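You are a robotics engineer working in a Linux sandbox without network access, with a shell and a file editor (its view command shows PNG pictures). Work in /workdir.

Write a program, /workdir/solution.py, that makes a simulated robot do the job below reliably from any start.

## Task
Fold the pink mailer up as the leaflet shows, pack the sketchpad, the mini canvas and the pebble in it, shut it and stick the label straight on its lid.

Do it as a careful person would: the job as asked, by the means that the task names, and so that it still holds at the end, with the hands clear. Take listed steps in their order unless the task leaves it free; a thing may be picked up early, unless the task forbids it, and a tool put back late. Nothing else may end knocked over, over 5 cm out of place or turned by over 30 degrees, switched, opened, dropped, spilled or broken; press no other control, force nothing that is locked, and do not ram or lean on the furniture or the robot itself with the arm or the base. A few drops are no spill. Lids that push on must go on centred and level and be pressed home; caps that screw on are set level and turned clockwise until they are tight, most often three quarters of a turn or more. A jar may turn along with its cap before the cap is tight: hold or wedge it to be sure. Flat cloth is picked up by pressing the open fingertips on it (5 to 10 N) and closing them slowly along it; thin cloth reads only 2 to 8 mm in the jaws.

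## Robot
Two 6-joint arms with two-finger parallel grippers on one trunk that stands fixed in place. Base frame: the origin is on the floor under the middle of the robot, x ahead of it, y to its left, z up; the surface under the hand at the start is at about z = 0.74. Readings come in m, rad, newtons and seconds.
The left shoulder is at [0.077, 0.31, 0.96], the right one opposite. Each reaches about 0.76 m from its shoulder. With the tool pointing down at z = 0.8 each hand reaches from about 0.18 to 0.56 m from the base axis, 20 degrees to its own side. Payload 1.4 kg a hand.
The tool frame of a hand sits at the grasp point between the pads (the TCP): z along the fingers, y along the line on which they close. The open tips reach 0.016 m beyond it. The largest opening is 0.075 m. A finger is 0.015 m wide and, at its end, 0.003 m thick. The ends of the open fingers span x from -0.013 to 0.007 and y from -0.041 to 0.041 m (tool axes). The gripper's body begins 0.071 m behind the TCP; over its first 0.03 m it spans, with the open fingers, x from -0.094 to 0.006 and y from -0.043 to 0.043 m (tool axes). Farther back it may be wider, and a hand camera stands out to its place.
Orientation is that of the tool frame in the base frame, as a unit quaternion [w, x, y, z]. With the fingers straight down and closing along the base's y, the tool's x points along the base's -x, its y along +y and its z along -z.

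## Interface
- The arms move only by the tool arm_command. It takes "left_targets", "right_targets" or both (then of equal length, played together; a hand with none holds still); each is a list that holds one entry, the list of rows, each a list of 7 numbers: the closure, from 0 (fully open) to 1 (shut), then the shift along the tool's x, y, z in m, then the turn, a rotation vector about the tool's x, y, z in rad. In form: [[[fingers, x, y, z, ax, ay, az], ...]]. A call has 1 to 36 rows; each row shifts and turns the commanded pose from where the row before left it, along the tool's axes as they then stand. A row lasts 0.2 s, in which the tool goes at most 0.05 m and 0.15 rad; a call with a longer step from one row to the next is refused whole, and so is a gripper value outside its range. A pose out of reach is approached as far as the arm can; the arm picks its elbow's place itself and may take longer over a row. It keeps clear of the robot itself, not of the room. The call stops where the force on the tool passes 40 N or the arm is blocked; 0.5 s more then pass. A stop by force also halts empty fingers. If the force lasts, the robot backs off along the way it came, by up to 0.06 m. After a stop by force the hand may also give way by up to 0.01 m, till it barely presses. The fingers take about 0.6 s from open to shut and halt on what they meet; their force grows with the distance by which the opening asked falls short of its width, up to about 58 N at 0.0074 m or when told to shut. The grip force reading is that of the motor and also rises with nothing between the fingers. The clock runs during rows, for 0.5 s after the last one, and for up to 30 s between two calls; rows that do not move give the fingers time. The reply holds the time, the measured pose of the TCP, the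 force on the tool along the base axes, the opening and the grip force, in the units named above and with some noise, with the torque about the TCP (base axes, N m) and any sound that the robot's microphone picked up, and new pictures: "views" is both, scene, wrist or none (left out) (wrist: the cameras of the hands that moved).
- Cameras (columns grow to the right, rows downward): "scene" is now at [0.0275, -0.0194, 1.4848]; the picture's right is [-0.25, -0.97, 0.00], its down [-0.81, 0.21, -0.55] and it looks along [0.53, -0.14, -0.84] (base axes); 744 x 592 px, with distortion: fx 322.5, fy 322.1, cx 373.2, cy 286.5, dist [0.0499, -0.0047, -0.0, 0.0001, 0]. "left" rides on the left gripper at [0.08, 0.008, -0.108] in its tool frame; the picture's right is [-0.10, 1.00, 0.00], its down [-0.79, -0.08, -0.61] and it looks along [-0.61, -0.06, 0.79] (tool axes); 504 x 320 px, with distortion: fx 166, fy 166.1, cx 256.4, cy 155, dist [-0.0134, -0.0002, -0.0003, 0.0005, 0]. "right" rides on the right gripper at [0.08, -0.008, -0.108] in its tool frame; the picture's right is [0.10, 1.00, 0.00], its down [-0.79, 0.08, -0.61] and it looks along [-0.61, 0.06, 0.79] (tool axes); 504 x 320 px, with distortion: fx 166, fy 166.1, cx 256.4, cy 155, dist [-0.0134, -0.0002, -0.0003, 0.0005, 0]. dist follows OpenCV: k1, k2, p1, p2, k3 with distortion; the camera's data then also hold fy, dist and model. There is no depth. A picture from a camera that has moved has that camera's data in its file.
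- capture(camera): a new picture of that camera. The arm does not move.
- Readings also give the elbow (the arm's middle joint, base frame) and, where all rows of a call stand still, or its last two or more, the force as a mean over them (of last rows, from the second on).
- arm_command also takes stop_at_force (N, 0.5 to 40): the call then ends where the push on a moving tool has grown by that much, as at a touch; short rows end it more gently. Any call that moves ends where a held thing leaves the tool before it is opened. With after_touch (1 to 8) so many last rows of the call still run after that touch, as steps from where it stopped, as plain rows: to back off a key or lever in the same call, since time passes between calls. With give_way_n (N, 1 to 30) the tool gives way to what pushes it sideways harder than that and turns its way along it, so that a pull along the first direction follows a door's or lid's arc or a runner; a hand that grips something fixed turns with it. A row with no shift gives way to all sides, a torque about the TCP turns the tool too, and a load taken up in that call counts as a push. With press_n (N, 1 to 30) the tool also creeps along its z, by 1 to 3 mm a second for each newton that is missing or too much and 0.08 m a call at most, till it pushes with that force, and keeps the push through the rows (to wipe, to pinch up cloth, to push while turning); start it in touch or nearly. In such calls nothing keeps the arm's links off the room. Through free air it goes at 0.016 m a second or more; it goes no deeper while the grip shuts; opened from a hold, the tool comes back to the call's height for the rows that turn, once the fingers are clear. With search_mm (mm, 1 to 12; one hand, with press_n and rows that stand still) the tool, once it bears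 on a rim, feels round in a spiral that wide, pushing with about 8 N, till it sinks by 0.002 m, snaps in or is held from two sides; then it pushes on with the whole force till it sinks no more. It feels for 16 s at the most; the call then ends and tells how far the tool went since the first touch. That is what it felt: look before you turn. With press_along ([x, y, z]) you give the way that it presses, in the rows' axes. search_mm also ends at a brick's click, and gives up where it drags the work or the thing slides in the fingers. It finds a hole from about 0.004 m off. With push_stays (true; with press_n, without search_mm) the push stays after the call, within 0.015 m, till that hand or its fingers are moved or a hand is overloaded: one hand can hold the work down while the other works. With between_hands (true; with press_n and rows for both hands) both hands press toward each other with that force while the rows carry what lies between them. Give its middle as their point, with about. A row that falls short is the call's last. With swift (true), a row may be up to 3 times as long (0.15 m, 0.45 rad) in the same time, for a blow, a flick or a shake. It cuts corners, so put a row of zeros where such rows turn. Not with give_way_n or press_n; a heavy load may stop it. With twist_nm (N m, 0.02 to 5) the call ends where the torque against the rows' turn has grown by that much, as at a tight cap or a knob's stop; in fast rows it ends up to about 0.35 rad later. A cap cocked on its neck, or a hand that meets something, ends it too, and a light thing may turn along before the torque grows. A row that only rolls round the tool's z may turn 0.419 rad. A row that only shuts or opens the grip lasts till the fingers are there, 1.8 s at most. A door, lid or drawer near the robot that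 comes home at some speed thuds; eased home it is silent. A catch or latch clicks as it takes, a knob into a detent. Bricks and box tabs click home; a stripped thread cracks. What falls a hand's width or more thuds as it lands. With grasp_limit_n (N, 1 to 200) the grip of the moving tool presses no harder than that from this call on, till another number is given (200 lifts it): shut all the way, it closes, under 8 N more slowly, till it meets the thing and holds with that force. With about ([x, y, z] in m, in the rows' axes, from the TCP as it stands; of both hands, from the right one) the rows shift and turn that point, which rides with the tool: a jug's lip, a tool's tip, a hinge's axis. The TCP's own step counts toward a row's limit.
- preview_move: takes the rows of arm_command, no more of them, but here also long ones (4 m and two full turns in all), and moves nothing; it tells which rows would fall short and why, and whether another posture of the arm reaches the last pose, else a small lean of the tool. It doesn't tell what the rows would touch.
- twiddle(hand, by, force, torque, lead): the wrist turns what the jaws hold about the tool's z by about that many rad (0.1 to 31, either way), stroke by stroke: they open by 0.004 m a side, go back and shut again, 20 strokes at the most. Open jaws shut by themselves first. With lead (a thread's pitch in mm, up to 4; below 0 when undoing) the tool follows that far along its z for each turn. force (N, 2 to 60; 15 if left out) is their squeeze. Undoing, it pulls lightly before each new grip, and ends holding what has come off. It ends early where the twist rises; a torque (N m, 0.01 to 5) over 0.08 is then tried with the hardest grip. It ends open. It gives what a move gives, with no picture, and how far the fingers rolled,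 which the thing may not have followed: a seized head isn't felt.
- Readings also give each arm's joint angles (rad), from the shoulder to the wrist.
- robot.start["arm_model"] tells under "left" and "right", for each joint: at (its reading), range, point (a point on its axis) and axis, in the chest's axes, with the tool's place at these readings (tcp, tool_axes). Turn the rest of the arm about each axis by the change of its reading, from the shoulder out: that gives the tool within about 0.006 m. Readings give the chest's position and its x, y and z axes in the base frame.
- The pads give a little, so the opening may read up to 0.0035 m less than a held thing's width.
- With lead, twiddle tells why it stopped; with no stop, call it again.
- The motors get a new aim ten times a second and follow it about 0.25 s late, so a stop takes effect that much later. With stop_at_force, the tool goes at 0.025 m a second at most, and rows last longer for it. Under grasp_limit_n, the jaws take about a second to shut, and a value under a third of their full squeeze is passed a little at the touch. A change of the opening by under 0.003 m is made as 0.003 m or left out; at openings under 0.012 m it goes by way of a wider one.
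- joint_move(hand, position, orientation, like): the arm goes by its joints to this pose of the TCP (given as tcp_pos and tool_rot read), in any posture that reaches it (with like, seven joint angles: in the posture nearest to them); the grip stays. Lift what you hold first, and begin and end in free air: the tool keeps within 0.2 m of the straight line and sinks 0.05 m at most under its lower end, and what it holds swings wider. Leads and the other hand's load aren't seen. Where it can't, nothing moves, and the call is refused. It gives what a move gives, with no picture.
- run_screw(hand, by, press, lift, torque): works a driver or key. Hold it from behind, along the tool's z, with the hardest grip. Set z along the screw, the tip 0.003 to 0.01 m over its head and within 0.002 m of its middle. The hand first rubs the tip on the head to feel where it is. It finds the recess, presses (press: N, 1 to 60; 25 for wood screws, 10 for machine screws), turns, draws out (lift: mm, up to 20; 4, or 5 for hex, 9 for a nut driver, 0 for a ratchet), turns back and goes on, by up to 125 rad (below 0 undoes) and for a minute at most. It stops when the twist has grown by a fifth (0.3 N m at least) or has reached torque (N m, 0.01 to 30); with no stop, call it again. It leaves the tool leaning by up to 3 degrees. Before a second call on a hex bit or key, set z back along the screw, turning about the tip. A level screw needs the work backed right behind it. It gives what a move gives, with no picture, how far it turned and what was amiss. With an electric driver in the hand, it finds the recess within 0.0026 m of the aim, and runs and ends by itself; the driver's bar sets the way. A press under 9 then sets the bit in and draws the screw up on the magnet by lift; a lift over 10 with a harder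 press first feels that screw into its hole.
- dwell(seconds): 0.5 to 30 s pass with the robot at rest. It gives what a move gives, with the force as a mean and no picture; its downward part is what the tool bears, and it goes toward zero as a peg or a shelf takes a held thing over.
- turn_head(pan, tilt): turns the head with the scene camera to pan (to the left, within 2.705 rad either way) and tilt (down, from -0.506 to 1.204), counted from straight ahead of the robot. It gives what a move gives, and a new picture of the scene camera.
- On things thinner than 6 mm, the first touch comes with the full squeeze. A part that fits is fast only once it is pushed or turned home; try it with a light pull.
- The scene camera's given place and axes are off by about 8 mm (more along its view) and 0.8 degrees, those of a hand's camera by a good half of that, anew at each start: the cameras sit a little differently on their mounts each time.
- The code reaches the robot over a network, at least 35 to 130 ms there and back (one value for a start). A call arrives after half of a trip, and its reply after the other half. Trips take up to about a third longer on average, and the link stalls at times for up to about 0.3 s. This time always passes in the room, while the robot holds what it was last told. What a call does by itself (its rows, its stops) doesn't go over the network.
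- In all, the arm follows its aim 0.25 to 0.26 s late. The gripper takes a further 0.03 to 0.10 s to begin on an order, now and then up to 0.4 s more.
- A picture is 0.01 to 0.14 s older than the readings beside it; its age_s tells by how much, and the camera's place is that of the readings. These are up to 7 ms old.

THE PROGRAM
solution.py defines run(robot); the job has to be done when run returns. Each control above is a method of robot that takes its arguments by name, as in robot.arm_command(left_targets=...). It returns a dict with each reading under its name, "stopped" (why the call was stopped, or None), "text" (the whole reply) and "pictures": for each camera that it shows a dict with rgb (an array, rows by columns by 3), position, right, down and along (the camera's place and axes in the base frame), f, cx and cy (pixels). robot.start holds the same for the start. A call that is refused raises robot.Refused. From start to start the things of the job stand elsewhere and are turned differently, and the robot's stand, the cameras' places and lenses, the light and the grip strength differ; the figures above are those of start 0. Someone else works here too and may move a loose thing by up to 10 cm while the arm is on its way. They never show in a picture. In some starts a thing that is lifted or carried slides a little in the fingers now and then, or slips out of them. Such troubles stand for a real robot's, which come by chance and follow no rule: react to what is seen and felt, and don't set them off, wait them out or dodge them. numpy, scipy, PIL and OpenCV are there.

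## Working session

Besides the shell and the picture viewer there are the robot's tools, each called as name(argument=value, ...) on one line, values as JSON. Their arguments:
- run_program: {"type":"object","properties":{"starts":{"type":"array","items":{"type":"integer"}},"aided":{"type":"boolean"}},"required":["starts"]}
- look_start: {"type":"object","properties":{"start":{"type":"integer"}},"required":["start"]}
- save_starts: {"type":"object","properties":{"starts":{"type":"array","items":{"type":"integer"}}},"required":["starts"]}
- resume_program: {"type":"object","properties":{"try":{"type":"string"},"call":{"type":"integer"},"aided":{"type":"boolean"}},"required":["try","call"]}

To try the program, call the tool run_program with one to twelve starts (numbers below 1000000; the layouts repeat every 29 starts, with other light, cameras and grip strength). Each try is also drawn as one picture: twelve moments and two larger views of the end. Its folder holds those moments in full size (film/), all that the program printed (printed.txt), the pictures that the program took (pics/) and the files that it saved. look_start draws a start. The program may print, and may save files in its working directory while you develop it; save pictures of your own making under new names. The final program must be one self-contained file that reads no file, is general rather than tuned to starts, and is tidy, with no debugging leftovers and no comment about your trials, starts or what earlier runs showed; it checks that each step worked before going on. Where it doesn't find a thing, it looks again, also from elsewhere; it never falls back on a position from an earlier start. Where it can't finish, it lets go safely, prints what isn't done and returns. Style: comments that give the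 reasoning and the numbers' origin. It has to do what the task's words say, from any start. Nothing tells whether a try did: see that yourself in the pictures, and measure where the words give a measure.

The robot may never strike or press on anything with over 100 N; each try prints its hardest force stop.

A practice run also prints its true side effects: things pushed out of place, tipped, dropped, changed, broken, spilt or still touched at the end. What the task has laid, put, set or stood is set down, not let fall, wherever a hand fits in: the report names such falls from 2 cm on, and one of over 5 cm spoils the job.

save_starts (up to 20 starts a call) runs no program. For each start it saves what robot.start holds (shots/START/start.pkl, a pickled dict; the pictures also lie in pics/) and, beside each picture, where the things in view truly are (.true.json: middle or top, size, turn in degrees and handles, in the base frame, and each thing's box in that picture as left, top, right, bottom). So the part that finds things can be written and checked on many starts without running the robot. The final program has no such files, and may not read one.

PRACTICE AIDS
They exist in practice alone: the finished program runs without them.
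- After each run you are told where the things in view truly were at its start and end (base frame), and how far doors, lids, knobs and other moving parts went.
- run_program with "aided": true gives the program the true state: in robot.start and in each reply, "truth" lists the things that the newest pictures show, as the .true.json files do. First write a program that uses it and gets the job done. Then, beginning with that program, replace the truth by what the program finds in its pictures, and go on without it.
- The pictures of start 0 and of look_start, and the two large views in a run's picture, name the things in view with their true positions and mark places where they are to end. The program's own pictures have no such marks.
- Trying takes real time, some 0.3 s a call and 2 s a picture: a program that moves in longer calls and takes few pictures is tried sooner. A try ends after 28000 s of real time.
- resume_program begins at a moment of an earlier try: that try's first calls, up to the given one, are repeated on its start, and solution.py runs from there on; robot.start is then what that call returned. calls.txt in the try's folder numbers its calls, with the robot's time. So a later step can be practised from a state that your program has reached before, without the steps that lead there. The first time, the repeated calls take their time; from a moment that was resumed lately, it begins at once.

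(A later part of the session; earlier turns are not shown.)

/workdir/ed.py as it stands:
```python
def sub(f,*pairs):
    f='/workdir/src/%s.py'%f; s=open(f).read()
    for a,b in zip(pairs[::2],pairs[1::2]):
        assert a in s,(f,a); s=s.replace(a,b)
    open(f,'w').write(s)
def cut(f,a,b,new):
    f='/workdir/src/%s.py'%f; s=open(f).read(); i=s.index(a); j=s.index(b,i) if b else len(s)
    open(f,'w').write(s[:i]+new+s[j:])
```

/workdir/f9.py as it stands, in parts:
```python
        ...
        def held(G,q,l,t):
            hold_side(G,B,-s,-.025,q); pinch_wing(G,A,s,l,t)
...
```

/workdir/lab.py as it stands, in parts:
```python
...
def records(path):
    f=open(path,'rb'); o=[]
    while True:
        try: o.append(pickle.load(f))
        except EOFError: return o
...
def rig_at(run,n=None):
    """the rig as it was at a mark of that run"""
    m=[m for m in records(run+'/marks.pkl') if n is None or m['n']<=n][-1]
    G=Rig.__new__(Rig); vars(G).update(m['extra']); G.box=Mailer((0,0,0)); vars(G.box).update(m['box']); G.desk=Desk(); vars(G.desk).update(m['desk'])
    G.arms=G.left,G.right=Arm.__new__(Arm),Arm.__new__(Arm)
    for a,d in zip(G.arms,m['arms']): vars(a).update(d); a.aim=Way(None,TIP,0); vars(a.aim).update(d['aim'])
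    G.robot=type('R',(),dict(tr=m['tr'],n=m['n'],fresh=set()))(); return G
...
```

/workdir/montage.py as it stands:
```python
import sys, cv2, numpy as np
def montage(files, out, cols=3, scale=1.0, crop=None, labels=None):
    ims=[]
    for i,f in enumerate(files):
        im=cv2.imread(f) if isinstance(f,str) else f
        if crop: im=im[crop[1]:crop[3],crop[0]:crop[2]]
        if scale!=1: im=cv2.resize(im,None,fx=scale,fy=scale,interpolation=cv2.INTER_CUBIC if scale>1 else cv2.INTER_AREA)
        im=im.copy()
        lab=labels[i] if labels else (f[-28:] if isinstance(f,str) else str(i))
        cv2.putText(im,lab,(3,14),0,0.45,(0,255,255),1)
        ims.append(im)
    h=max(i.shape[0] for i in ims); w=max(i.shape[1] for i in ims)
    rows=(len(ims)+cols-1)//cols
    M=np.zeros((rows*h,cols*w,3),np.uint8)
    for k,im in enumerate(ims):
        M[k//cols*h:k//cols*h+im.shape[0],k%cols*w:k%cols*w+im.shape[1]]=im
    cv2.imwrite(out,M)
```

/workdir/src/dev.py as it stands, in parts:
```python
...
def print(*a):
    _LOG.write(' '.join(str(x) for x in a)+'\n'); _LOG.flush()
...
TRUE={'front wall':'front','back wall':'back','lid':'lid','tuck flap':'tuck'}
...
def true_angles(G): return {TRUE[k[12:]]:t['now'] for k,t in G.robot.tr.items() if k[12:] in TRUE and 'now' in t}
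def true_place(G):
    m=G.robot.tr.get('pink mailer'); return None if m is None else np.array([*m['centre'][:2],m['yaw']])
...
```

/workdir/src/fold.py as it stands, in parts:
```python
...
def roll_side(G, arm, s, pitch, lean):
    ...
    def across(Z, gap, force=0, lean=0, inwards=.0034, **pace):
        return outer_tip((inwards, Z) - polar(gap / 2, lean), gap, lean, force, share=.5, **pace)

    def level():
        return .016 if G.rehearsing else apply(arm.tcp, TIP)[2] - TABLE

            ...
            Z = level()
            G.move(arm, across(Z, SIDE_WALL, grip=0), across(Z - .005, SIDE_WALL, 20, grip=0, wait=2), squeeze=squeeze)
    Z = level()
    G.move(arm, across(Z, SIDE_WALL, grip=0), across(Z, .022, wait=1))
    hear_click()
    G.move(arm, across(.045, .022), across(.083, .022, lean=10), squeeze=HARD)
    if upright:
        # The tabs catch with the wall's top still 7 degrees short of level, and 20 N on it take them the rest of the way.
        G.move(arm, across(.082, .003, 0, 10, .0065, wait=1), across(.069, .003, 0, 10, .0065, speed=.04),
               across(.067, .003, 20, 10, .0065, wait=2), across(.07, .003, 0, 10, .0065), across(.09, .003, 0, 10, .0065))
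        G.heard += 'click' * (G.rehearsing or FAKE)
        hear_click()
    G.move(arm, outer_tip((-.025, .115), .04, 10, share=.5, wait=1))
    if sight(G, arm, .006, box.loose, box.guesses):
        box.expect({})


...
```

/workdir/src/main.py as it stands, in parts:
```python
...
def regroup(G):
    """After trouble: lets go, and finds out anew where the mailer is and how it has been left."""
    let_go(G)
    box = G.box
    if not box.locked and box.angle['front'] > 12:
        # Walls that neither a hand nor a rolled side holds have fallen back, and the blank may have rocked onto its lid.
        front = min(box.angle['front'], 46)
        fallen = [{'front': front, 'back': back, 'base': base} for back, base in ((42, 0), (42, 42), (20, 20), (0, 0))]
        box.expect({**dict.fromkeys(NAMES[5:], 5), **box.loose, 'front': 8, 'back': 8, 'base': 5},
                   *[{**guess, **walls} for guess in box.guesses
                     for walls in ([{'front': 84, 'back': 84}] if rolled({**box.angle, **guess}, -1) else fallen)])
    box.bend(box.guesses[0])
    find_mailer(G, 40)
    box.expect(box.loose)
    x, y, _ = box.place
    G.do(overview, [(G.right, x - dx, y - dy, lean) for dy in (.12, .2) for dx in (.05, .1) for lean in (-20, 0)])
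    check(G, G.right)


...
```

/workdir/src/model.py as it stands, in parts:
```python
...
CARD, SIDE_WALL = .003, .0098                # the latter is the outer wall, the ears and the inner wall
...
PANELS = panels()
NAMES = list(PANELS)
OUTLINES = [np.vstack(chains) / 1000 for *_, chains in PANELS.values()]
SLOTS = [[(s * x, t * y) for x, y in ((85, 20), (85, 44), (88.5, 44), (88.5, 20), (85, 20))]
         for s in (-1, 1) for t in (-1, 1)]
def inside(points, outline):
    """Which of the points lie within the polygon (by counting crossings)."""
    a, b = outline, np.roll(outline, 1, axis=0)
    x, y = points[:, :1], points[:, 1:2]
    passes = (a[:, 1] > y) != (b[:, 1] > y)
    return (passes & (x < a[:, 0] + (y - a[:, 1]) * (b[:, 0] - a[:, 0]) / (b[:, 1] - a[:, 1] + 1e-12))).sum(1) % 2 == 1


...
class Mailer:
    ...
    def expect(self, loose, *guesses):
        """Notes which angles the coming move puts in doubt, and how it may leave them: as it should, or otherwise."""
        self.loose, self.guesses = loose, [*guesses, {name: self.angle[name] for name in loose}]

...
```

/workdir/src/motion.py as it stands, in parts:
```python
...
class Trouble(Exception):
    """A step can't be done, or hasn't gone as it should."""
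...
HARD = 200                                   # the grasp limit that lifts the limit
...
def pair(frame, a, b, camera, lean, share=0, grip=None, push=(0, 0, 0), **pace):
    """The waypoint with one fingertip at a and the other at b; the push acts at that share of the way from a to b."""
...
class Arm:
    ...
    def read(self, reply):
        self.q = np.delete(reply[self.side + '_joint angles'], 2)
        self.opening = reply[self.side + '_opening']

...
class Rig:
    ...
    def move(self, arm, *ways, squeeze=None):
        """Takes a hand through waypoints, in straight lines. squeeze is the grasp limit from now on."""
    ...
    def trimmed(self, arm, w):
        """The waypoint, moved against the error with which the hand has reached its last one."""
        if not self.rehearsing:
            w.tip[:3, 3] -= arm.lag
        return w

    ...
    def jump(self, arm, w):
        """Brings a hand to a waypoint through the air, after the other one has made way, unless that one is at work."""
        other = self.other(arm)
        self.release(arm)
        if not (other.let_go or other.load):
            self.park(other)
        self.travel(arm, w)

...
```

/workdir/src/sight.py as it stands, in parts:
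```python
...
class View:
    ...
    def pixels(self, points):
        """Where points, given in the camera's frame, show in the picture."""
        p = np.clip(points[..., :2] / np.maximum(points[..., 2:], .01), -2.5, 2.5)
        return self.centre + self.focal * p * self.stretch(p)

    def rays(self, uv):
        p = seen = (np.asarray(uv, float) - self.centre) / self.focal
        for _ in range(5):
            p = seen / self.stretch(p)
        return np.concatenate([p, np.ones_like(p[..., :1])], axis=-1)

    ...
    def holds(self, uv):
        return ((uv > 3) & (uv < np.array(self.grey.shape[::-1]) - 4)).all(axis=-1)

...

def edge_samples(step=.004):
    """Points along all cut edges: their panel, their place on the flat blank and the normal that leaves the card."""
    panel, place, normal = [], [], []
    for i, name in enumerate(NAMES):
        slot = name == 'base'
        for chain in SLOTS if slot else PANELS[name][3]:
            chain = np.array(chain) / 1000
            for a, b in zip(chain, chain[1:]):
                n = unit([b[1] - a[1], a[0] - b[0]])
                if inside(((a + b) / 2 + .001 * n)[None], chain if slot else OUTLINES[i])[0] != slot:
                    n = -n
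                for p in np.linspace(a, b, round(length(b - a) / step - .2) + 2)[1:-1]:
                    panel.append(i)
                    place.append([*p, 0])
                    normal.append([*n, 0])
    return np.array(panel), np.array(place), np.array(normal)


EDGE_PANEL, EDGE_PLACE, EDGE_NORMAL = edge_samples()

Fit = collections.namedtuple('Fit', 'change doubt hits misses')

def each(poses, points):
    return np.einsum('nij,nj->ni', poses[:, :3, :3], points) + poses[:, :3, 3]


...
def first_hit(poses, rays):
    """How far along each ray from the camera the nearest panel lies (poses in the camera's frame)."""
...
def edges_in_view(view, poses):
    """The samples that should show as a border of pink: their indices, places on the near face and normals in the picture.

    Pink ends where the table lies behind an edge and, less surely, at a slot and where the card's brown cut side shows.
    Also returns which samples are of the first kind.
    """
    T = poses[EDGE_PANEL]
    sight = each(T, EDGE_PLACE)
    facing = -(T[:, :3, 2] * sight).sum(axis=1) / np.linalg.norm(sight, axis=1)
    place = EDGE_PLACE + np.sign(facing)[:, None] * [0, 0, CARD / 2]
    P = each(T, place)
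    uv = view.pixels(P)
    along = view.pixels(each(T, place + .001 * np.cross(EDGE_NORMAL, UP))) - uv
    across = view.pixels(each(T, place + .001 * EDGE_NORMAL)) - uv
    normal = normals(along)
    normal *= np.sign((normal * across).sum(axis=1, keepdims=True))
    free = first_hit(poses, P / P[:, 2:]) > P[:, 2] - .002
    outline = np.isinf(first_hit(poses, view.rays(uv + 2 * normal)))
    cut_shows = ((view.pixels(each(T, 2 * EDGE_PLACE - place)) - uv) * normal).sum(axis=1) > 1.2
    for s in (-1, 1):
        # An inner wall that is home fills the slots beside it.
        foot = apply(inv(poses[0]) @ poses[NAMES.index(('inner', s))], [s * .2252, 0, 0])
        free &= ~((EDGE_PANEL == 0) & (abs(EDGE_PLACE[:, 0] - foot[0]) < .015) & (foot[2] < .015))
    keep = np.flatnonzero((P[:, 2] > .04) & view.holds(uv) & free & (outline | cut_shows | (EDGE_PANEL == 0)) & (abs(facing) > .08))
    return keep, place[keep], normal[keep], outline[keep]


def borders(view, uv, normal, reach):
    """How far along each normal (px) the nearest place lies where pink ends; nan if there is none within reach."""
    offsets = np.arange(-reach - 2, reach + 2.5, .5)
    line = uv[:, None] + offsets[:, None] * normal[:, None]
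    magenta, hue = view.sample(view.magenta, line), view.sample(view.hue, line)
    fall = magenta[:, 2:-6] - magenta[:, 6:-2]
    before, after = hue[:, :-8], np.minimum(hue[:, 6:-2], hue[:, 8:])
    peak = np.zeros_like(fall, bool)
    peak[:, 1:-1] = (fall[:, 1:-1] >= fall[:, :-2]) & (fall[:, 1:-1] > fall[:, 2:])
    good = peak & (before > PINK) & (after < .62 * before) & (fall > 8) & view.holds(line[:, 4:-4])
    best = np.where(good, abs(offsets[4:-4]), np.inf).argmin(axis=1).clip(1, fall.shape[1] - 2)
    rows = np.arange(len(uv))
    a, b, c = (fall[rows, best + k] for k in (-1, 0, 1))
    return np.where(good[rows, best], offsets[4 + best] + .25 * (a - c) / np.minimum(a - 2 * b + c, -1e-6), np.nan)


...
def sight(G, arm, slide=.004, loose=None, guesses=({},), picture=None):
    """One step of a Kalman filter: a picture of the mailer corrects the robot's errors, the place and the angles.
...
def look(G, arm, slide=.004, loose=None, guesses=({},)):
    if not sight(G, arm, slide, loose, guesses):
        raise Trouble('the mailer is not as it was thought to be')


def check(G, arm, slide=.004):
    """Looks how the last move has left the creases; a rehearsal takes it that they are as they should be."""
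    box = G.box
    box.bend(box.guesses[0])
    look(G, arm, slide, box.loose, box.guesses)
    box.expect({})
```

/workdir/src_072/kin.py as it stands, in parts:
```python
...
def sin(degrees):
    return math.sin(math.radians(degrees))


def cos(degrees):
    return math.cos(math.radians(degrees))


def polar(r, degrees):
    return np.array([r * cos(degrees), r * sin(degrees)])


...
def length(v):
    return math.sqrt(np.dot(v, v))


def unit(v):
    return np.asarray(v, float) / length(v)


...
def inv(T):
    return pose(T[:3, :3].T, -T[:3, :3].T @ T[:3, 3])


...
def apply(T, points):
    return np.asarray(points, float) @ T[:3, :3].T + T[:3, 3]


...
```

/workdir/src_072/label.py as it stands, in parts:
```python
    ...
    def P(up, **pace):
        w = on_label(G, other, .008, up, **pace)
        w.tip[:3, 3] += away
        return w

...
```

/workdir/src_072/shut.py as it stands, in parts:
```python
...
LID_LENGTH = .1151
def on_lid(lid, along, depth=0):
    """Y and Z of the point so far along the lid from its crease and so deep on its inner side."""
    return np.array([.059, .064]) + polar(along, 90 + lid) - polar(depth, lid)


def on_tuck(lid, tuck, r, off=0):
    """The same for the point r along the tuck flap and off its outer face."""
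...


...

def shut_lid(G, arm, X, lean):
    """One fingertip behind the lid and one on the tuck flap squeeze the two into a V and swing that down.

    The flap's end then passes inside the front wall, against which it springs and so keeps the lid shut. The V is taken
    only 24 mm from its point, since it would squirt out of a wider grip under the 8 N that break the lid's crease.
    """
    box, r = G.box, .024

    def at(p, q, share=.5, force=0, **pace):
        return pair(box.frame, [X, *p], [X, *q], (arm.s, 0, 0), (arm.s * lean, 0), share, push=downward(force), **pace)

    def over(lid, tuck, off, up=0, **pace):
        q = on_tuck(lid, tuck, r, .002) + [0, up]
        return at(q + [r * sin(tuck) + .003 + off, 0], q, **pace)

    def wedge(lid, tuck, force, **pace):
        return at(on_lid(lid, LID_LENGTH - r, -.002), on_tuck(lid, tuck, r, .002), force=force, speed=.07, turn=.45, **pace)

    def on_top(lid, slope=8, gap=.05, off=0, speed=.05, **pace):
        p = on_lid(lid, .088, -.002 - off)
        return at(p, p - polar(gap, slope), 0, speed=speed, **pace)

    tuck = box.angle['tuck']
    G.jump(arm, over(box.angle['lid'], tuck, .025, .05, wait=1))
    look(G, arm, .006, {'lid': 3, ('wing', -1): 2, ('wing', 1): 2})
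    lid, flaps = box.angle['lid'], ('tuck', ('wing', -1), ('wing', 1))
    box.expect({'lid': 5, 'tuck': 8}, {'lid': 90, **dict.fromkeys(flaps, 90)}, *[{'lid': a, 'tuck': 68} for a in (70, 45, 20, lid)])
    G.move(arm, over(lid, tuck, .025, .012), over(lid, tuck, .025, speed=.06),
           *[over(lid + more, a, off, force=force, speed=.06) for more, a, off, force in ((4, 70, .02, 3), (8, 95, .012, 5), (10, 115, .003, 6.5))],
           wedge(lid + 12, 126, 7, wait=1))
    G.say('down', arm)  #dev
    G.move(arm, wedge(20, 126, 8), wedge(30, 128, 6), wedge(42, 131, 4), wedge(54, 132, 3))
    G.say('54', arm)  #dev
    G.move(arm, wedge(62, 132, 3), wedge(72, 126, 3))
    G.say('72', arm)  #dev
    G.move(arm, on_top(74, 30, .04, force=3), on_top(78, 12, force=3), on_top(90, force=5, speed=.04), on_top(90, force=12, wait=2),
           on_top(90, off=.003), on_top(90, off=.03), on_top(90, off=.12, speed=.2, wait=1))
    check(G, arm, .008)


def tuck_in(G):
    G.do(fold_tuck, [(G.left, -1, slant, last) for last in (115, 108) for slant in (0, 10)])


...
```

```bash
cd /workdir; cat > e.py <<'EOF'
from ed import *
cut('sight','def edge_samples','Fit = collections','''def edge_samples(step=.004):
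    """Points along all edges: their panel, their place on the flat blank, the normal that leaves the panel, and their kind."""
    samples = []
    for i, name in enumerate(NAMES):
        cuts = PANELS[name][3]
        creases = [(a[-1], b[0]) for a, b in zip(cuts, cuts[1:] + cuts[:1])]
        for kind, chains in (('cut', cuts), ('crease', creases), ('slot', SLOTS * (name == 'base'))):
            for chain in (np.array(chain) / 1000 for chain in chains):
                for a, b in zip(chain, chain[1:]):
                    n, slot = unit([b[1] - a[1], a[0] - b[0]]), kind == 'slot'
                    if inside(((a + b) / 2 + .001 * n)[None], chain if slot else OUTLINES[i])[0] != slot:
                        n = -n
                    samples += [(i, [*p, 0], [*n, 0], kind) for p in np.linspace(a, b, round(length(b - a) / step - .2) + 2)[1:-1]]
    return map(np.array, zip(*samples))


EDGE_PANEL, EDGE_PLACE, EDGE_NORMAL, EDGE_KIND = edge_samples()
IS_CUT, IS_SLOT = EDGE_KIND == 'cut', EDGE_KIND == 'slot'

''')
cut('sight',"    free = first_hit(poses, P / P[:, 2:])","def borders",'''    cut_shows = IS_CUT & (((view.pixels(each(T, 2 * EDGE_PLACE - place)) - uv) * normal).sum(axis=1) > 1.2)
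    open_slot = IS_SLOT.copy()
    for s in (-1, 1):
        # An inner wall that is home fills the slots beside it.
        foot = apply(inv(poses[0]) @ poses[NAMES.index(('inner', s))], [s * .2252, 0, 0])
        open_slot &= (abs(EDGE_PLACE[:, 0] - foot[0]) > .015) | (foot[2] > .015)
    keep = np.flatnonzero((P[:, 2] > .04) & view.holds(uv) & (abs(facing) > .08))
    outline = np.zeros(len(P), bool)
    outline[keep] = np.isinf(first_hit(poses, view.rays(uv[keep] + 2 * normal[keep]))) & ~IS_SLOT[keep]
    keep = keep[(outline | cut_shows | open_slot)[keep]]
    keep = keep[first_hit(poses, P[keep] / P[keep, 2:]) > P[keep, 2] - .002]
    return keep, place[keep], normal[keep], outline[keep]


''')
sub('fold',"""        G.move(arm, across(.082, .003, 0, 10, .0065, wait=1), across(.069, .003, 0, 10, .0065, speed=.04),
               across(.067, .003, 20, 10, .0065, wait=2), across(.07, .003, 0, 10, .0065), across(.09, .003, 0, 10, .0065))
""","""        G.move(arm, on_ridge(.078, wait=1))
        G.move(arm, G.trimmed(arm, on_ridge(.069, speed=.04)), on_ridge(.067, 20, wait=2), on_ridge(.07), on_ridge(.09))
""","""    def level():
        return .016""","""    def on_ridge(Z, force=0, **pace):
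        return across(Z, .003, force, 0 if s in box.locked else 6, .0075, **pace)

    def level():
        return .016""")
cut('shut','def shut_lid','def tuck_in','''def shut_lid(G, arm, X, lean):
    """One fingertip behind the lid and one on the tuck flap squeeze the two into a V and swing that down.

    The flap's end passes inside the front wall if it is bent by 106 degrees or more. It then springs against that wall and so
    keeps the lid shut. A crease stiffens sharply at about 123 degrees, so a moderate squeeze bends it just that far.
    """
    box, bend = G.box, 124

    def at(p, q, share=.5, force=0, back=0, **pace):
        return pair(box.frame, [X, *p], [X, *q], (arm.s, 0, 0), (arm.s * lean, 0), share, push=(0, back * force, -force), **pace)

    def over(tuck, r, off, force=0, up=0, speed=.06, **pace):
        # The push aims at the lid's crease, so that the lid stands as a strut.
        q = on_tuck(lid, tuck, r, .002) + [0, up]
        return at(q + [r * sin(tuck) + .003 + off, 0], q, .8, force, .25, speed=speed, **pace)

    def wedge(lid, tuck, r, force, back, **pace):
        return at(on_lid(lid, LID_LENGTH - r, -.002), on_tuck(lid, tuck, r, .002), .5, force, back, speed=.07, turn=.45, **pace)

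    def on_top(lid, slope=8, gap=.05, off=0, speed=.05, **pace):
        p = on_lid(lid, .088, -.002 - off)
        return at(p, p - polar(gap, slope), 0, speed=speed, **pace)

    lid, flaps = box.angle['lid'], ('tuck', ('wing', -1), ('wing', 1))
    G.jump(arm, over(40, .036, .025, up=.05, speed=.2, wait=1))
    look(G, arm, .006, {'lid': 3, 'tuck': 4, flaps[1]: 2, flaps[2]: 2})
    lid = box.angle['lid']
    box.expect({'lid': 5, 'tuck': 8}, {'lid': 90, **dict.fromkeys(flaps, 90)},
               *[{'lid': a, 'tuck': tuck} for a in (49, 25, lid) for tuck in (42, 68)])
    G.move(arm, over(40, .036, .025, up=.02), over(40, .036, .025), over(65, .035, .02, 2.5), over(90, .033, .012, 5),
           over(106, .032, .005, 7), wedge(lid + 2, 112, .032, 8, .25, wait=1))
    G.say('entry', arm)  #dev
    G.move(arm, wedge(lid + 2, bend, .032, 9, .25, grip=0, wait=4), squeeze=13)
    G.say('down', arm)  #dev
    # The opening tells how far from its point the V is held.
    r = .032 if G.rehearsing or FAKE else (arm.opening - .002) / 2 / cos(bend / 2)
    if r < .018:
        raise Trouble('the tuck flap has slipped from the jaws')
    G.move(arm, *[wedge(a, bend, r, force, back, grip=0) for a, force, back in ((20, 8, 0), (32, 5, .15), (45, 3.5, .4))])
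    G.say('45', arm)  #dev
    G.move(arm, *[wedge(a, bend, r, 3, .5, grip=0) for a in (56, 68)])
    G.say('68', arm)  #dev
    G.move(arm, wedge(71, 110, r, 2.5, 0), on_top(74, 30, .045, force=3), on_top(78, 12, force=3), on_top(90, force=5, speed=.04),
           on_top(90, force=12, wait=2), on_top(90, off=.003), on_top(90, off=.03), on_top(90, off=.12, speed=.2, wait=1), squeeze=HARD)
    check(G, arm, .008)


''')
EOF
python3 e.py; cat >> lab.py <<'EOF'
def relook(run,n,loose={},guesses=({},),slide=.004,bend={},true=True):
    """repeats the look of call n from the last mark's state (with the true place and angles known before, if true)"""
    G=rig_at(run,n); recs=records(run+'/rec.pkl'); k,name,kw,d=[r for r in recs if r[0]==n][0]
    for m,_,_,r in recs:
        if m<=n:
            for t in r.get('truth') or []: G.robot.tr[t['name']]=t
            for a in G.arms:
                if a.side+'_opening' in r: a.read(r)
    G.robot.fresh={TRUE[t['name'][12:]] for t in d.get('truth') or [] if t['name'][12:] in TRUE}; G.robot.n=n
    cam=kw.get('camera','scene'); fn=sorted(glob.glob(run+'/pics/*_%s.png'%cam))
    count=sum(cam in r[3]['pictures'] for r in recs if r[0]<=n); p=dict(d['pictures'][cam],rgb=cv2.imread(fn[count-1])[...,::-1].copy())
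    G.call=lambda c,**k:{'pictures':{cam:p}}
    if true: G.box.place=true_place(G); G.box.bend(true_angles(G))
    G.box.bend(bend); t=time.time(); sight(G,None if cam=='scene' else G.arms[cam=='right'],slide,loose,guesses); print('   %.1f s'%(time.time()-t)); return G
EOF
ls runs/074_start8/pics | tail -8; cat > t1.py <<'EOF'
import lab
from lab import *
F={'lid': 90,'tuck':90}; gs=[F]+[{'lid': a, 'tuck': t} for a in (49, 25, 0) for t in (42, 68)]; L={'lid':5,'tuck':8}
for run,n in [(8,360),(8,363),(8,365),(5,341),(5,344),(5,346),(7,364),(9,355),(16,362)]:
    try: relook(f'runs/074_start{run}',n,L,gs)
    except Exception as e: print(run,n,repr(e))
for n in (190,290,296,309,313,317,323,327,332): relook('runs/074_start5',n,{'lid':3})
EOF
python3 t1.py
```

```text
413_scene.json
413_scene.png
414_scene.json
414_scene.png
415_scene.json
415_scene.png
416_scene.json
416_scene.png
look360 r  146/24 dm[6 4 -1] d[6 4 -1] h[-0 -0 -1]0.1 lid=90(91) tuck=90(88)
   1.2 s
look363 s  306/5 dm[1 4 -0] d[1 4 -0] h[-0 0 1]0.0 lid=90 tuck=90
   1.0 s
look365 s  345/9 dm[-2 4 -0] d[-2 4 -0] h[1 1 1]0.1 lid=90 tuck=90
   1.0 s
look341 r  131/12 dm[3 1 -0] d[3 1 -0] h[-0 -0 -0]0.1 lid=49(50) tuck=48(46)
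   1.4 s
look344 s  349/13 dm[-0 0 -0] d[-0 0 -0] h[-0 0 1]0.0 lid=90(50) tuck=90(46)
   1.4 s
look346 r  303/17 dm[1 0 0] d[1 0 0] h[0 0 0]0.1 lid=49(50) tuck=48(46)
   1.6 s
7 364 KeyError('scene')
9 355 KeyError('scene')
16 362 KeyError('scene')
look190 l  337/98 dm[2 0 -1] d[2 0 -1] h[0 -0 -0]0.2 lid=-1(-1)
   0.3 s
look290 r  247/106 dm[-2 1 0] d[-2 1 0] h[-1 1 -0]0.4 lid=-1(-1)
   0.3 s
look296 l  251/68 dm[-1 -3 -0] d[-1 -3 -0] h[-0 -1 0]0.2 lid=-2(-1)
   0.4 s
look309 l  253/14 dm[4 -1 0] d[4 -1 0] h[-2 -0 1]0.2 lid=2(1)
   0.2 s
look313 l  229/46 dm[3 -2 -0] d[3 -2 -0] h[-1 -0 1]0.1 lid=1
   0.2 s
look317 l  283/130 dm[-0 -2 0] d[-0 -2 0] h[-1 1 -1]0.5 lid=-1(-0)
   0.5 s
look323 r  224/8 dm[-1 3 -0] d[-1 3 -0] h[-1 0 1]0.2 lid=-1(-0)
   0.2 s
look327 r  225/58 dm[-2 0 0] d[-2 0 0] h[-1 0 1]0.2 lid=-1
   0.5 s
look332 r  160/3 dm[4 1 0] d[4 1 0] h[1 1 0]0.1 lid=-1(-1)
   0.2 s
```

```bash
cd /workdir; python3 - <<'EOF'
import cv2,numpy as np
ims=[cv2.imread(f'look{n}.jpg') for n in (190,290,317,327)]
cv2.imwrite('m1.png',np.vstack([np.hstack(ims[:2]),np.hstack(ims[2:])]))
EOF
rm look*.jpg
```

```text
(no output)
```

View /workdir/m1.png

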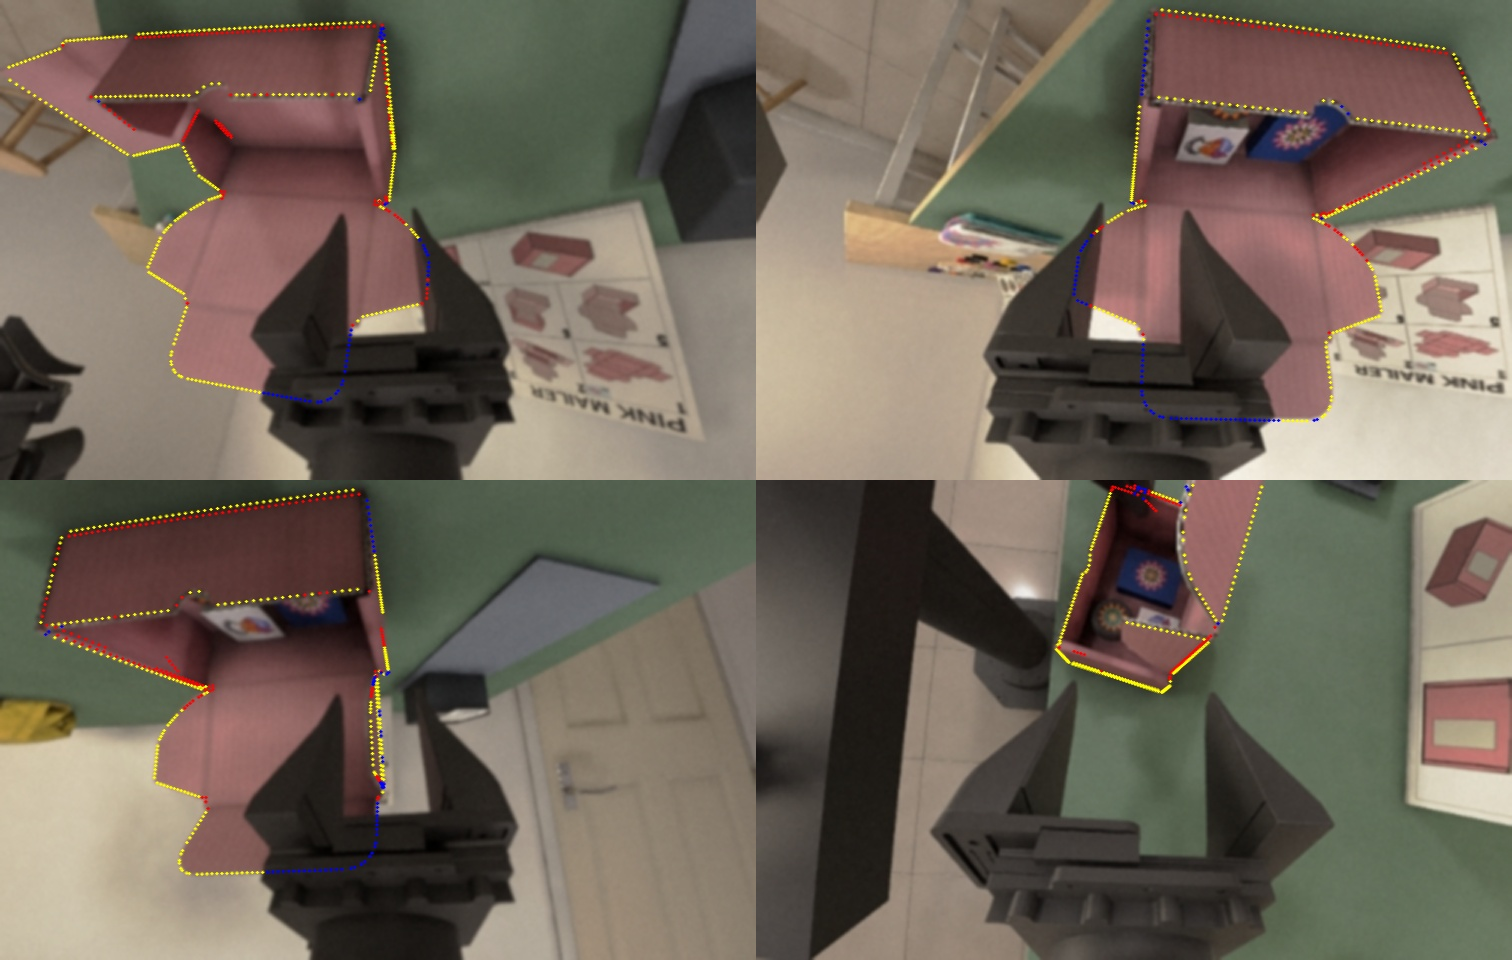

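```bash
cd /workdir; cat > e.py <<'EOF'
from ed import *
sub('sight',"(abs(facing) > .08))\n    outline","(abs(facing) > .08) & (IS_CUT | IS_SLOT | (facing < 0)))\n    outline",
"""    Pink ends where the table lies behind an edge and, less surely, at a slot and where the card's brown cut side shows.
    Also returns which samples are of the first kind.""","""    Pink ends where the table lies behind a cut edge or a crease's outside and, less surely, at a slot and where the card's
    brown cut side shows. Also returns which samples are of the first kind.""")
EOF
python3 e.py; sed -i 's/(7,364),(9,355),(16,362)/(7,365),(9,356),(16,363)/' t1.py; python3 t1.py | grep -v ' s$'; rm look*.jpg; ./mk.py from=074_start5:327 lost=1 && python3 dry.py 5 | tail -3; tail -30 dry/5/log.txt | cut -c1-120
```

```text
look360 r  74/0 dm[1 5 -1] d[1 5 -1] h[0 -0 -0]0.0 lid=90(91) tuck=90(88)
look363 s  195/14 dm[1 4 -0] d[1 4 -0] h[-0 0 1]0.0 lid=49 tuck=41
look365 s  211/18 dm[-1 4 -0] d[-1 4 -0] h[1 1 1]0.1 lid=47 tuck=41
look341 r  109/6 dm[4 1 -0] d[4 1 -0] h[-0 -0 -0]0.1 lid=49(50) tuck=47(46)
look344 s  195/12 dm[0 -0 0] d[0 -0 0] h[-0 0 1]0.0 lid=90(50) tuck=90(46)
look346 r  224/10 dm[1 1 0] d[1 1 0] h[-0 -0 0]0.1 lid=49(50) tuck=49(46)
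look365 r  114/3 dm[1 1 -1] d[1 1 -1] h[-0 -0 -1]0.1 lid=47(48) tuck=49(48)
look356 r  109/6 dm[3 3 1] d[3 3 1] h[-0 -0 -0]0.1 lid=51(50) tuck=41(40)
look363 r  104/5 dm[3 4 0] d[3 4 0] h[-0 -0 -0]0.1 lid=50(50) tuck=41(40)
look190 l  320/32 dm[2 0 -1] d[2 0 -1] h[0 -0 -0]0.2 lid=-1(-1)
look290 r  245/28 dm[-2 1 0] d[-2 1 0] h[-1 1 -0]0.4 lid=-2(-1)
look296 l  211/59 dm[-0 -4 -0] d[-0 -4 -0] h[-1 0 0]0.3 lid=-1(-1)
look309 l  174/10 dm[3 -1 0] d[3 -1 0] h[-1 -1 1]0.3 lid=1(1)
look313 l  200/7 dm[3 -2 -0] d[3 -2 -0] h[-1 -0 0]0.1 lid=1
look317 l  250/44 dm[-0 -3 0] d[-0 -3 0] h[-1 1 -1]0.4 lid=-1(-0)
look323 r  154/2 dm[-2 3 -0] d[-2 3 -0] h[-1 0 1]0.3 lid=-1(-0)
look327 r  197/9 dm[-1 0 0] d[-1 0 0] h[-1 0 1]0.2 lid=-1
look332 r  91/6 dm[3 2 0] d[3 2 0] h[1 1 0]0.1 lid=-1(-1)
resume 074_start5 call 327 shutting the lid
built 2581
 .338 r [11 65 126] e [11 20 -29] [5 -4 1] F [0 1 -1] g0.0/0 
 .339 r [13 -17 109] e [13 -3 -10] [-0 -3 -1] F [0 1 -1] g0.0/0 
 .340 r [16 -33 71] e [16 -3 -15] [-1 -4 -0] F [0 1 -1] g0.0/0 
 .341 r [-1 -28 192] e [-1 1 6] [-0 1 -0] F [0 1 -1] g50.0/0 
== laying the label | call 341 t 37 real 1 [389 -107 -115]
> lay_somehow -30 -1 
 .342 r [417 15 230] e [3 0 -0] [-1 -0 0] F [0 1 -1] g50.0/0 
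 .343 l [-375 20 135] e [5 -2 -6] [-1 -1 -0] F [-1 -0 -0] g30.0/0 
 .344 l [-384 23 81] e [-4 1 -3] [0 1 1] F [-1 -0 -0] g30.0/0 
 .345 l [-365 56 80] e [1 2 -4] [-1 -0 0] F [-1 -0 -0] g30.0/0 
 .346 l [-365 56 80] e [1 2 -4] [-1 -0 0] F [-1 -0 -0] g0.0/0 
 .347 l [-354 -16 153] e [1 -3 2] [0 0 -0] F [-1 -0 -0] g0.0/0 
> lay L -30 -1 0 35 
 .348 l [10 -34 123] e [-0 -3 -8] [-1 0 0] F [-1 -0 -0] g0.0/0 
 .349 r [55 -4 170] e [-0 -4 -6] [-1 -0 0] F [0 1 -1] g0.0/0 
 .350 l [8 -34 66] e [-2 -4 -7] [-1 0 -0] F [-1 -0 -0] g0.0/0 
 .351 r [53 -7 41] e [25 -19 -25] [-4 -6 -0] F [0 1 -1] g0.0/0 
 .352 l [8 -34 66] e [-2 -4 -7] [-1 0 -0] F [-1 -0 -0] g12.0/0 
 .353 l [-26 -94 126] e [-1 -3 0] [-0 0 -0] F [-1 -0 -0] g12.0/0 
 .354 r [26 15 122] e [-2 3 6] [0 1 0] F [0 1 -1] g0.0/0 
== pressing the label on | call 354 t 71 real 1 [389 -107 -115]
> smooth R 
 .355 l [-478 -394 235] e [-2 -2 5] [-0 1 -0] F [-1 -0 -0] g12.0/0 
 .356 r [18 1 131] e [-2 1 6] [1 0 -0] F [0 1 -1] g24.0/0 
 .357 r [-3 2 81] e [-3 2 6] [1 0 -0] F [0 1 -1] g24.0/0 
 .358 r [37 3 81] e [-3 3 6] [0 1 0] F [0 1 -1] g64.0/0 
 .359 r [39 1 181] e [-1 1 6] [1 0 -0] F [0 1 -1] g75.0/0 
== None | call 359 t 93 real 1 [389 -107 -115]
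 .360 r [417 15 235] e [3 0 5] [1 -1 0] F [0 1 -1] g75.0/0 
done
```

```bash
cd /workdir; cat > e.py <<'EOF'
from ed import *
sub('main',"""    box.expect(box.loose)
    x, y, _""","""    # Some shapes look alike from the head, so a hand's camera has the last word.
    box.expect(box.loose, {}, *box.guesses)
    x, y, _""")
EOF
python3 e.py; ./mk.py from=074_start5:327 lost=1
```

```text
resume 074_start5 call 327 shutting the lid
built 2582
```

resume_program(try="074_start5", call=327, aided=true)

```text
start 5: the program ran to its end; ended at 796 s after 28 calls; force stops 0; side effects: mailer lid is still touched; mailer flap is still touched; picture: runs/075_start5/film.png
truly, at the start (base frame, m): pink mailer middle [0.395, -0.132, 0.741], turned -70.0 degrees; sketchpad middle [0.414, 0.235, 0.754], turned -14.0 degrees; pink mailer inside top [0.399, -0.13, 0.743], turned -70.0 degrees; mini canvas middle [0.503, 0.257, 0.754], turned -98.0 degrees; pebble middle [0.486, 0.179, 0.755], turned 78.0 degrees; label middle [0.622, 0.191, 0.821], turned -102.0 degrees; pink mailer left front ear middle [0.272, -0.053, 0.741], turned to -0.0 degrees (shut 90.0, open 0.0); pink mailer left outer wall middle [0.352, -0.014, 0.741], turned to -0.0 degrees (shut 90.0, open 0.0); pink mailer left wall top middle [0.341, 0.018, 0.741], turned to 0.0 degrees (shut 90.0, open 0.0); pink mailer left inner wall middle [0.329, 0.051, 0.741], turned to 0.0 degrees (shut 90.0, open 0.0); pink mailer front wall middle [0.311, -0.163, 0.741], turned to 0.0 degrees (shut 90.0, open 0.0); pink mailer left back ear middle [0.439, 0.008, 0.741], turned to 0.0 degrees (shut 90.0, open 0.0); small grey board middle [0.553, 0.205, 0.743], turned -102.0 degrees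; pink mailer back wall middle [0.481, -0.101, 0.741], turned to -0.0 degrees (shut 90.0, open 0.0); pink mailer right front ear middle [0.352, -0.271, 0.741], turned to -0.0 degrees (shut 90.0, open 0.0); pink mailer left lid wing middle [0.528, 0.029, 0.741], turned to 0.0 degrees (shut 90.0, open 0.0)
truly, at the end (base frame, m): pink mailer middle [0.408, -0.129, 0.742], turned -122.0 degrees; sketchpad middle [0.433, -0.104, 0.751], turned 59.0 degrees; pink mailer inside top [0.411, -0.132, 0.743], turned -122.0 degrees; mini canvas middle [0.419, -0.172, 0.751], turned 148.0 degrees; pebble middle [0.376, -0.145, 0.752], turned 51.0 degrees; label middle [0.622, 0.191, 0.821], turned -102.0 degrees; pink mailer tuck flap middle [0.466, -0.166, 0.891], turned to 169.2 degrees (shut 90.0, open 0.0); pink mailer lid middle [0.466, -0.166, 0.861], turned to -8.1 degrees (shut 90.0, open 0.0); pink mailer right lid wing middle [0.403, -0.223, 0.866], turned to 90.1 degrees (shut 90.0, open 0.0); pink mailer left lid wing middle [0.491, -0.084, 0.866], turned to 88.7 degrees (shut 90.0, open 0.0); pink mailer back wall middle [0.458, -0.161, 0.773], turned to 89.0 degrees (shut 90.0, open 0.0); pink mailer right wall top middle [0.36, -0.206, 0.805], turned to 83.3 degrees (shut 90.0, open 0.0); pink mailer right inner wall middle [0.362, -0.202, 0.774], turned to 96.0 degrees (shut 90.0, open 0.0); pink mailer left wall top middle [0.456, -0.053, 0.805], turned to 82.3 degrees (shut 90.0, open 0.0); pink mailer right outer wall middle [0.358, -0.208, 0.773], turned to 89.6 degrees (shut 90.0, open 0.0); pink mailer left inner wall middle [0.454, -0.056, 0.774], turned to 97.0 degrees (shut 90.0, open 0.0)
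truly, parts that move: pink mailer left front ear turns from 90 (shut) to 0 (open) degrees: -0 at the start, -0 to 167.2 on the way, 89.5 at the end; pink mailer left outer wall turns from 90 (shut) to 0 (open) degrees: -0 at the start, -0.1 to 90.4 on the way, 89.6 at the end; pink mailer left wall top turns from 90 (shut) to 0 (open) degrees: 0 at the start, -0.4 to 108 on the way, 82.3 at the end; pink mailer left inner wall turns from 90 (shut) to 0 (open) degrees: 0 at the start, 0 to 112.1 on the way, 97 at the end; pink mailer front wall turns from 90 (shut) to 0 (open) degrees: 0 at the start, -0.3 to 91.8 on the way, 89.7 at the end; pink mailer left back ear turns from 90 (shut) to 0 (open) degrees: 0 at the start, 0 to 167.8 on the way, 89.5 at the end; pink mailer back wall turns from 90 (shut) to 0 (open) degrees: -0 at the start, -0.3 to 92.3 on the way, 89 at the end; pink mailer right front ear turns from 90 (shut) to 0 (open) degrees: -0 at the start, -0 to 163.2 on the way, 89.5 at the end
```

```bash
cd /workdir; cut -c1-150 runs/075_start5/log.txt
```

```text
== shutting the lid | call 327 t 737 real 982 [384 -96 -103]
 .328 l [-89 -19 120] e [1 3 0] [-0 0 -0] F [-0 0 -1] g34.7/0 
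> bring_there (0.39 -0.11 -114) 
> carry L -1 -38 (0.39 -0.11 -114) 
 .329 r [420 -58 230] e [1 -0 -0] [0 0 0] F [1 -0 -0] g74.9/0 
 .330 l [-89 -20 110] e [1 2 0] [0 0 0] F [-1 -1 0] g44.9/0 
look331 l  225/53 dm[2 -1 1] d[3 -2 0] h[0 0 -0]0.1 lid=-1(-1) Lt=90(82) Li=90(98) Lw=92(92)
 .332 l [-90 -23 38] e [0 -1 -2] [-0 0 -0] F [1 0 3] g8.6/54 
 .333 l [-91 -22 38] e [-1 -0 -2] [-0 0 -0] F [-1 -0 0] g8.6/54 
 .334 l [-81 -0 39] e [-0 -1 -1] [-0 0 0] F [-1 -1 -0] g8.6/54 
 .335 l [-87 -22 123] e [2 0 3] [1 0 -0] F [0 -0 0] g34.7/0 
> shut_lid R 0 32 
 .336 l [-487 -385 231] e [-0 1 1] [0 0 -0] F [-0 0 -1] g34.7/0 
 .337 r [-1 51 259] e [-1 0 1] [0 0 0] F [0 0 -0] g51.1/0 
look338 r  98/3 dm[3 2 0] d[2 4 -0] h[0 0 0]0.1 lid=-1(-1) tuck=45(42) Lt=90(82) Lw=92(89) Rw=90(90)
 .339 r [5 53 140] e [5 9 -18] [2 -2 1] F [-0 -3 3] g39.4/1 
entry Lt=82 Ri=96 Rt=83 tuck=140 dm[-3 -2 -0] 
 .341 r [10 63 127] e [10 18 -28] [5 -3 1] F [-1 1 1] g15.2/2 
down Lt=82 Ri=96 Rt=83 lid=-9 tuck=170 dm[-4 1 -2] 
shutting the lid: the tuck flap has slipped from the jaws
== looking round | call 342 t 769 real 1038 [391 -106 -114]
 .343 r [35 78 166] e [1 -1 -2] [-0 -1 0] F [0 0 -0] g34.7/1 
 .344 r [415 6 231] e [-1 -0 1] [1 -0 0] F [-1 1 -0] g34.7/0 
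look346 s  192/37 dm[-1 -2 0] d[-6 5 -2] h[-0 0 1]0.0 lid=-3(-1) tuck=70(89)
> overview R 0.359 -0.255 -20 
 .347 r [129 16 190] e [-0 0 -0] [-0 -0 0] F [0 -1 -1] g74.5/0 
look348 r  192/23 dm[-1 -1 0] d[1 1 -0] h[1 -1 -1]0.2 tuck=70(89) Lt=90(82)
look349 r  215/13 dm[-1 -0 0] d[0 0 -0] h[0 0 -0]0.1 lid=-1(-1) tuck=86(89) Lt=90(82)
== shutting the lid | call 349 t 783 real 1068 [409 -133 -120]
> bring_there (0.409 -0.133 -120) 
> shut_lid R 0 32 
 .350 r [-0 50 257] e [-0 -1 -1] [-0 0 0] F [-0 -1 0] g51.5/0 
look351 r  111/0 dm[3 0 1] d[4 0 0] h[0 0 0]0.1 lid=-1(-1) tuck=88(89) Lt=90(82) Lw=90(89) Rw=90(90)
 .352 r [11 56 133] e [11 12 -25] [3 -3 1] F [1 -2 2] g38.6/0 
entry Li=97 Lt=82 Ri=96 Rt=83 tuck=148 dm[-3 -0 -1] 
 .354 r [12 60 125] e [12 15 -29] [4 -4 0] F [1 -1 1] g16.8/3 
down Li=97 Lt=82 Ri=96 Rt=83 lid=-7 tuck=168 dm[-4 3 -3] 
shutting the lid: the tuck flap has slipped from the jaws
== looking round | call 355 t 796 real 1090 [413 -133 -119]
```

```bash
cd /workdir; cat > e.py <<'EOF'
from ed import *
cut('shut','def shut_lid','def tuck_in','''def shut_lid(G, arm, X, lean):
    """One fingertip behind the lid and one on the tuck flap squeeze the two into a V and swing that down.

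    The flap's end passes inside the front wall if it is bent by 106 degrees or more. It then springs against that wall and so
    keeps the lid shut, unless it has been bent much farther. The V creeps in the jaws, so pictures keep its angle right.
    """
    box, r, bend = G.box, .033, 118

    def at(p, q, share=.5, force=0, back=0, **pace):
        return pair(box.frame, [X, *p], [X, *q], (arm.s, 0, 0), (arm.s * lean, 0), share, push=(0, back, -force), **pace)

    def over(tuck, r, off, force=0, up=0, speed=.06, **pace):
        # The push aims at the lid's crease, so that the lid stands as a strut.
        q = on_tuck(lid, tuck, r, .002) + [0, up]
        return at(q + [r * sin(tuck) + .003 + off, 0], q, .8, force, force / 4, speed=speed, **pace)

    def wedge(lid, tuck, force, back=0, **pace):
        return at(on_lid(lid, LID_LENGTH - r, -.002), on_tuck(lid, tuck, r, .002), .5, force, back, speed=.07, turn=.45, **pace)

    def on_top(lid, slope=8, gap=.05, off=0, speed=.05, **pace):
        p = on_lid(lid, .088, -.002 - off)
        return at(p, p - polar(gap, slope), 0, speed=speed, **pace)

    def narrowed(lid):
        """The opening that brings the V to its angle."""
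        if G.rehearsing or FAKE:
            return 2 * r * cos(bend / 2) + CARD
        box.bend({'lid': lid, 'tuck': 112})
        look(G, arm, .005, {'lid': 6, 'tuck': 8}, [{}, {'tuck': 95}, {'tuck': 125}, {'tuck': 68, 'lid': lid + 10}])
        if box.angle['tuck'] < 85:
            raise Trouble('the tuck flap has slipped from the jaws')
        return (arm.opening - CARD) * min(1, cos(bend / 2) / cos(box.angle['tuck'] / 2)) + CARD

    lid, flaps = box.angle['lid'], ('tuck', ('wing', -1), ('wing', 1))
    G.jump(arm, over(40, .036, .025, up=.05, speed=.2, wait=1))
    look(G, arm, .006, {'lid': 3, 'tuck': 4, flaps[1]: 2, flaps[2]: 2})
    lid = box.angle['lid']
    box.expect({'lid': 5, 'tuck': 8}, {'lid': 90, **dict.fromkeys(flaps, 90)},
               *[{'lid': a, 'tuck': tuck} for a in (49, 25, lid) for tuck in (42, 68)])
    G.move(arm, over(40, .036, .025, up=.02), over(40, .036, .025), over(65, .035, .02, 1.2), over(90, .034, .012, 2),
           over(104, r, .005, 2.4), wedge(lid + 1, 107, 3.5, .8, wait=1))
    # Breaking the lid's crease, at 23 degrees, takes 0.3 N m; after that it takes a third of it.
    for stage in (((lid + 2, 4, .8), (12, 5, 0), (22, 5, -.8), (30, 2.5, 0)), ((32, 2, .2), (48, 1.3, .4)), ((50, 1.3, .4), (68, 1, .4))):
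        grip = narrowed(round(box.angle['lid']) if stage[0][0] < 30 else stage[0][0])
        G.move(arm, *[wedge(a, bend, force, back, grip=grip) for a, force, back in stage])
    G.say('68', arm)  #dev
    G.move(arm, wedge(71, 106, 1), on_top(74, 30, .045, force=1.5), on_top(78, 12, force=2), on_top(90, force=5, speed=.04),
           on_top(90, force=12, wait=2), on_top(90, off=.003), on_top(90, off=.03), on_top(90, off=.12, speed=.2, wait=1))
    check(G, arm, .008)


''')
EOF
python3 e.py; ./mk.py from=074_start5:327 lost=0 && python3 dry.py 5 | tail -1; grep -v '^ \.' dry/5/log.txt | head
```

```text
resume 074_start5 call 327 shutting the lid
built 2586
== shutting the lid | call 327 t 0 real 0 [384 -96 -103]
> bring_there (0.39 -0.08 -114) ease 0.98 the lid 
> carry L -1 -38 (0.39 -0.08 -114) 
> shut_lid R 0 32 
== laying the label | call 341 t 37 real 1 [384 -72 -115]
> lay_somehow -15 -1 ease 0.99 the trunk 
> lay L -15 -1 0 35 ease 0.99 the trunk 
== pressing the label on | call 354 t 71 real 2 [384 -72 -115]
> smooth R 
== None | call 359 t 94 real 2 [384 -72 -115]
```

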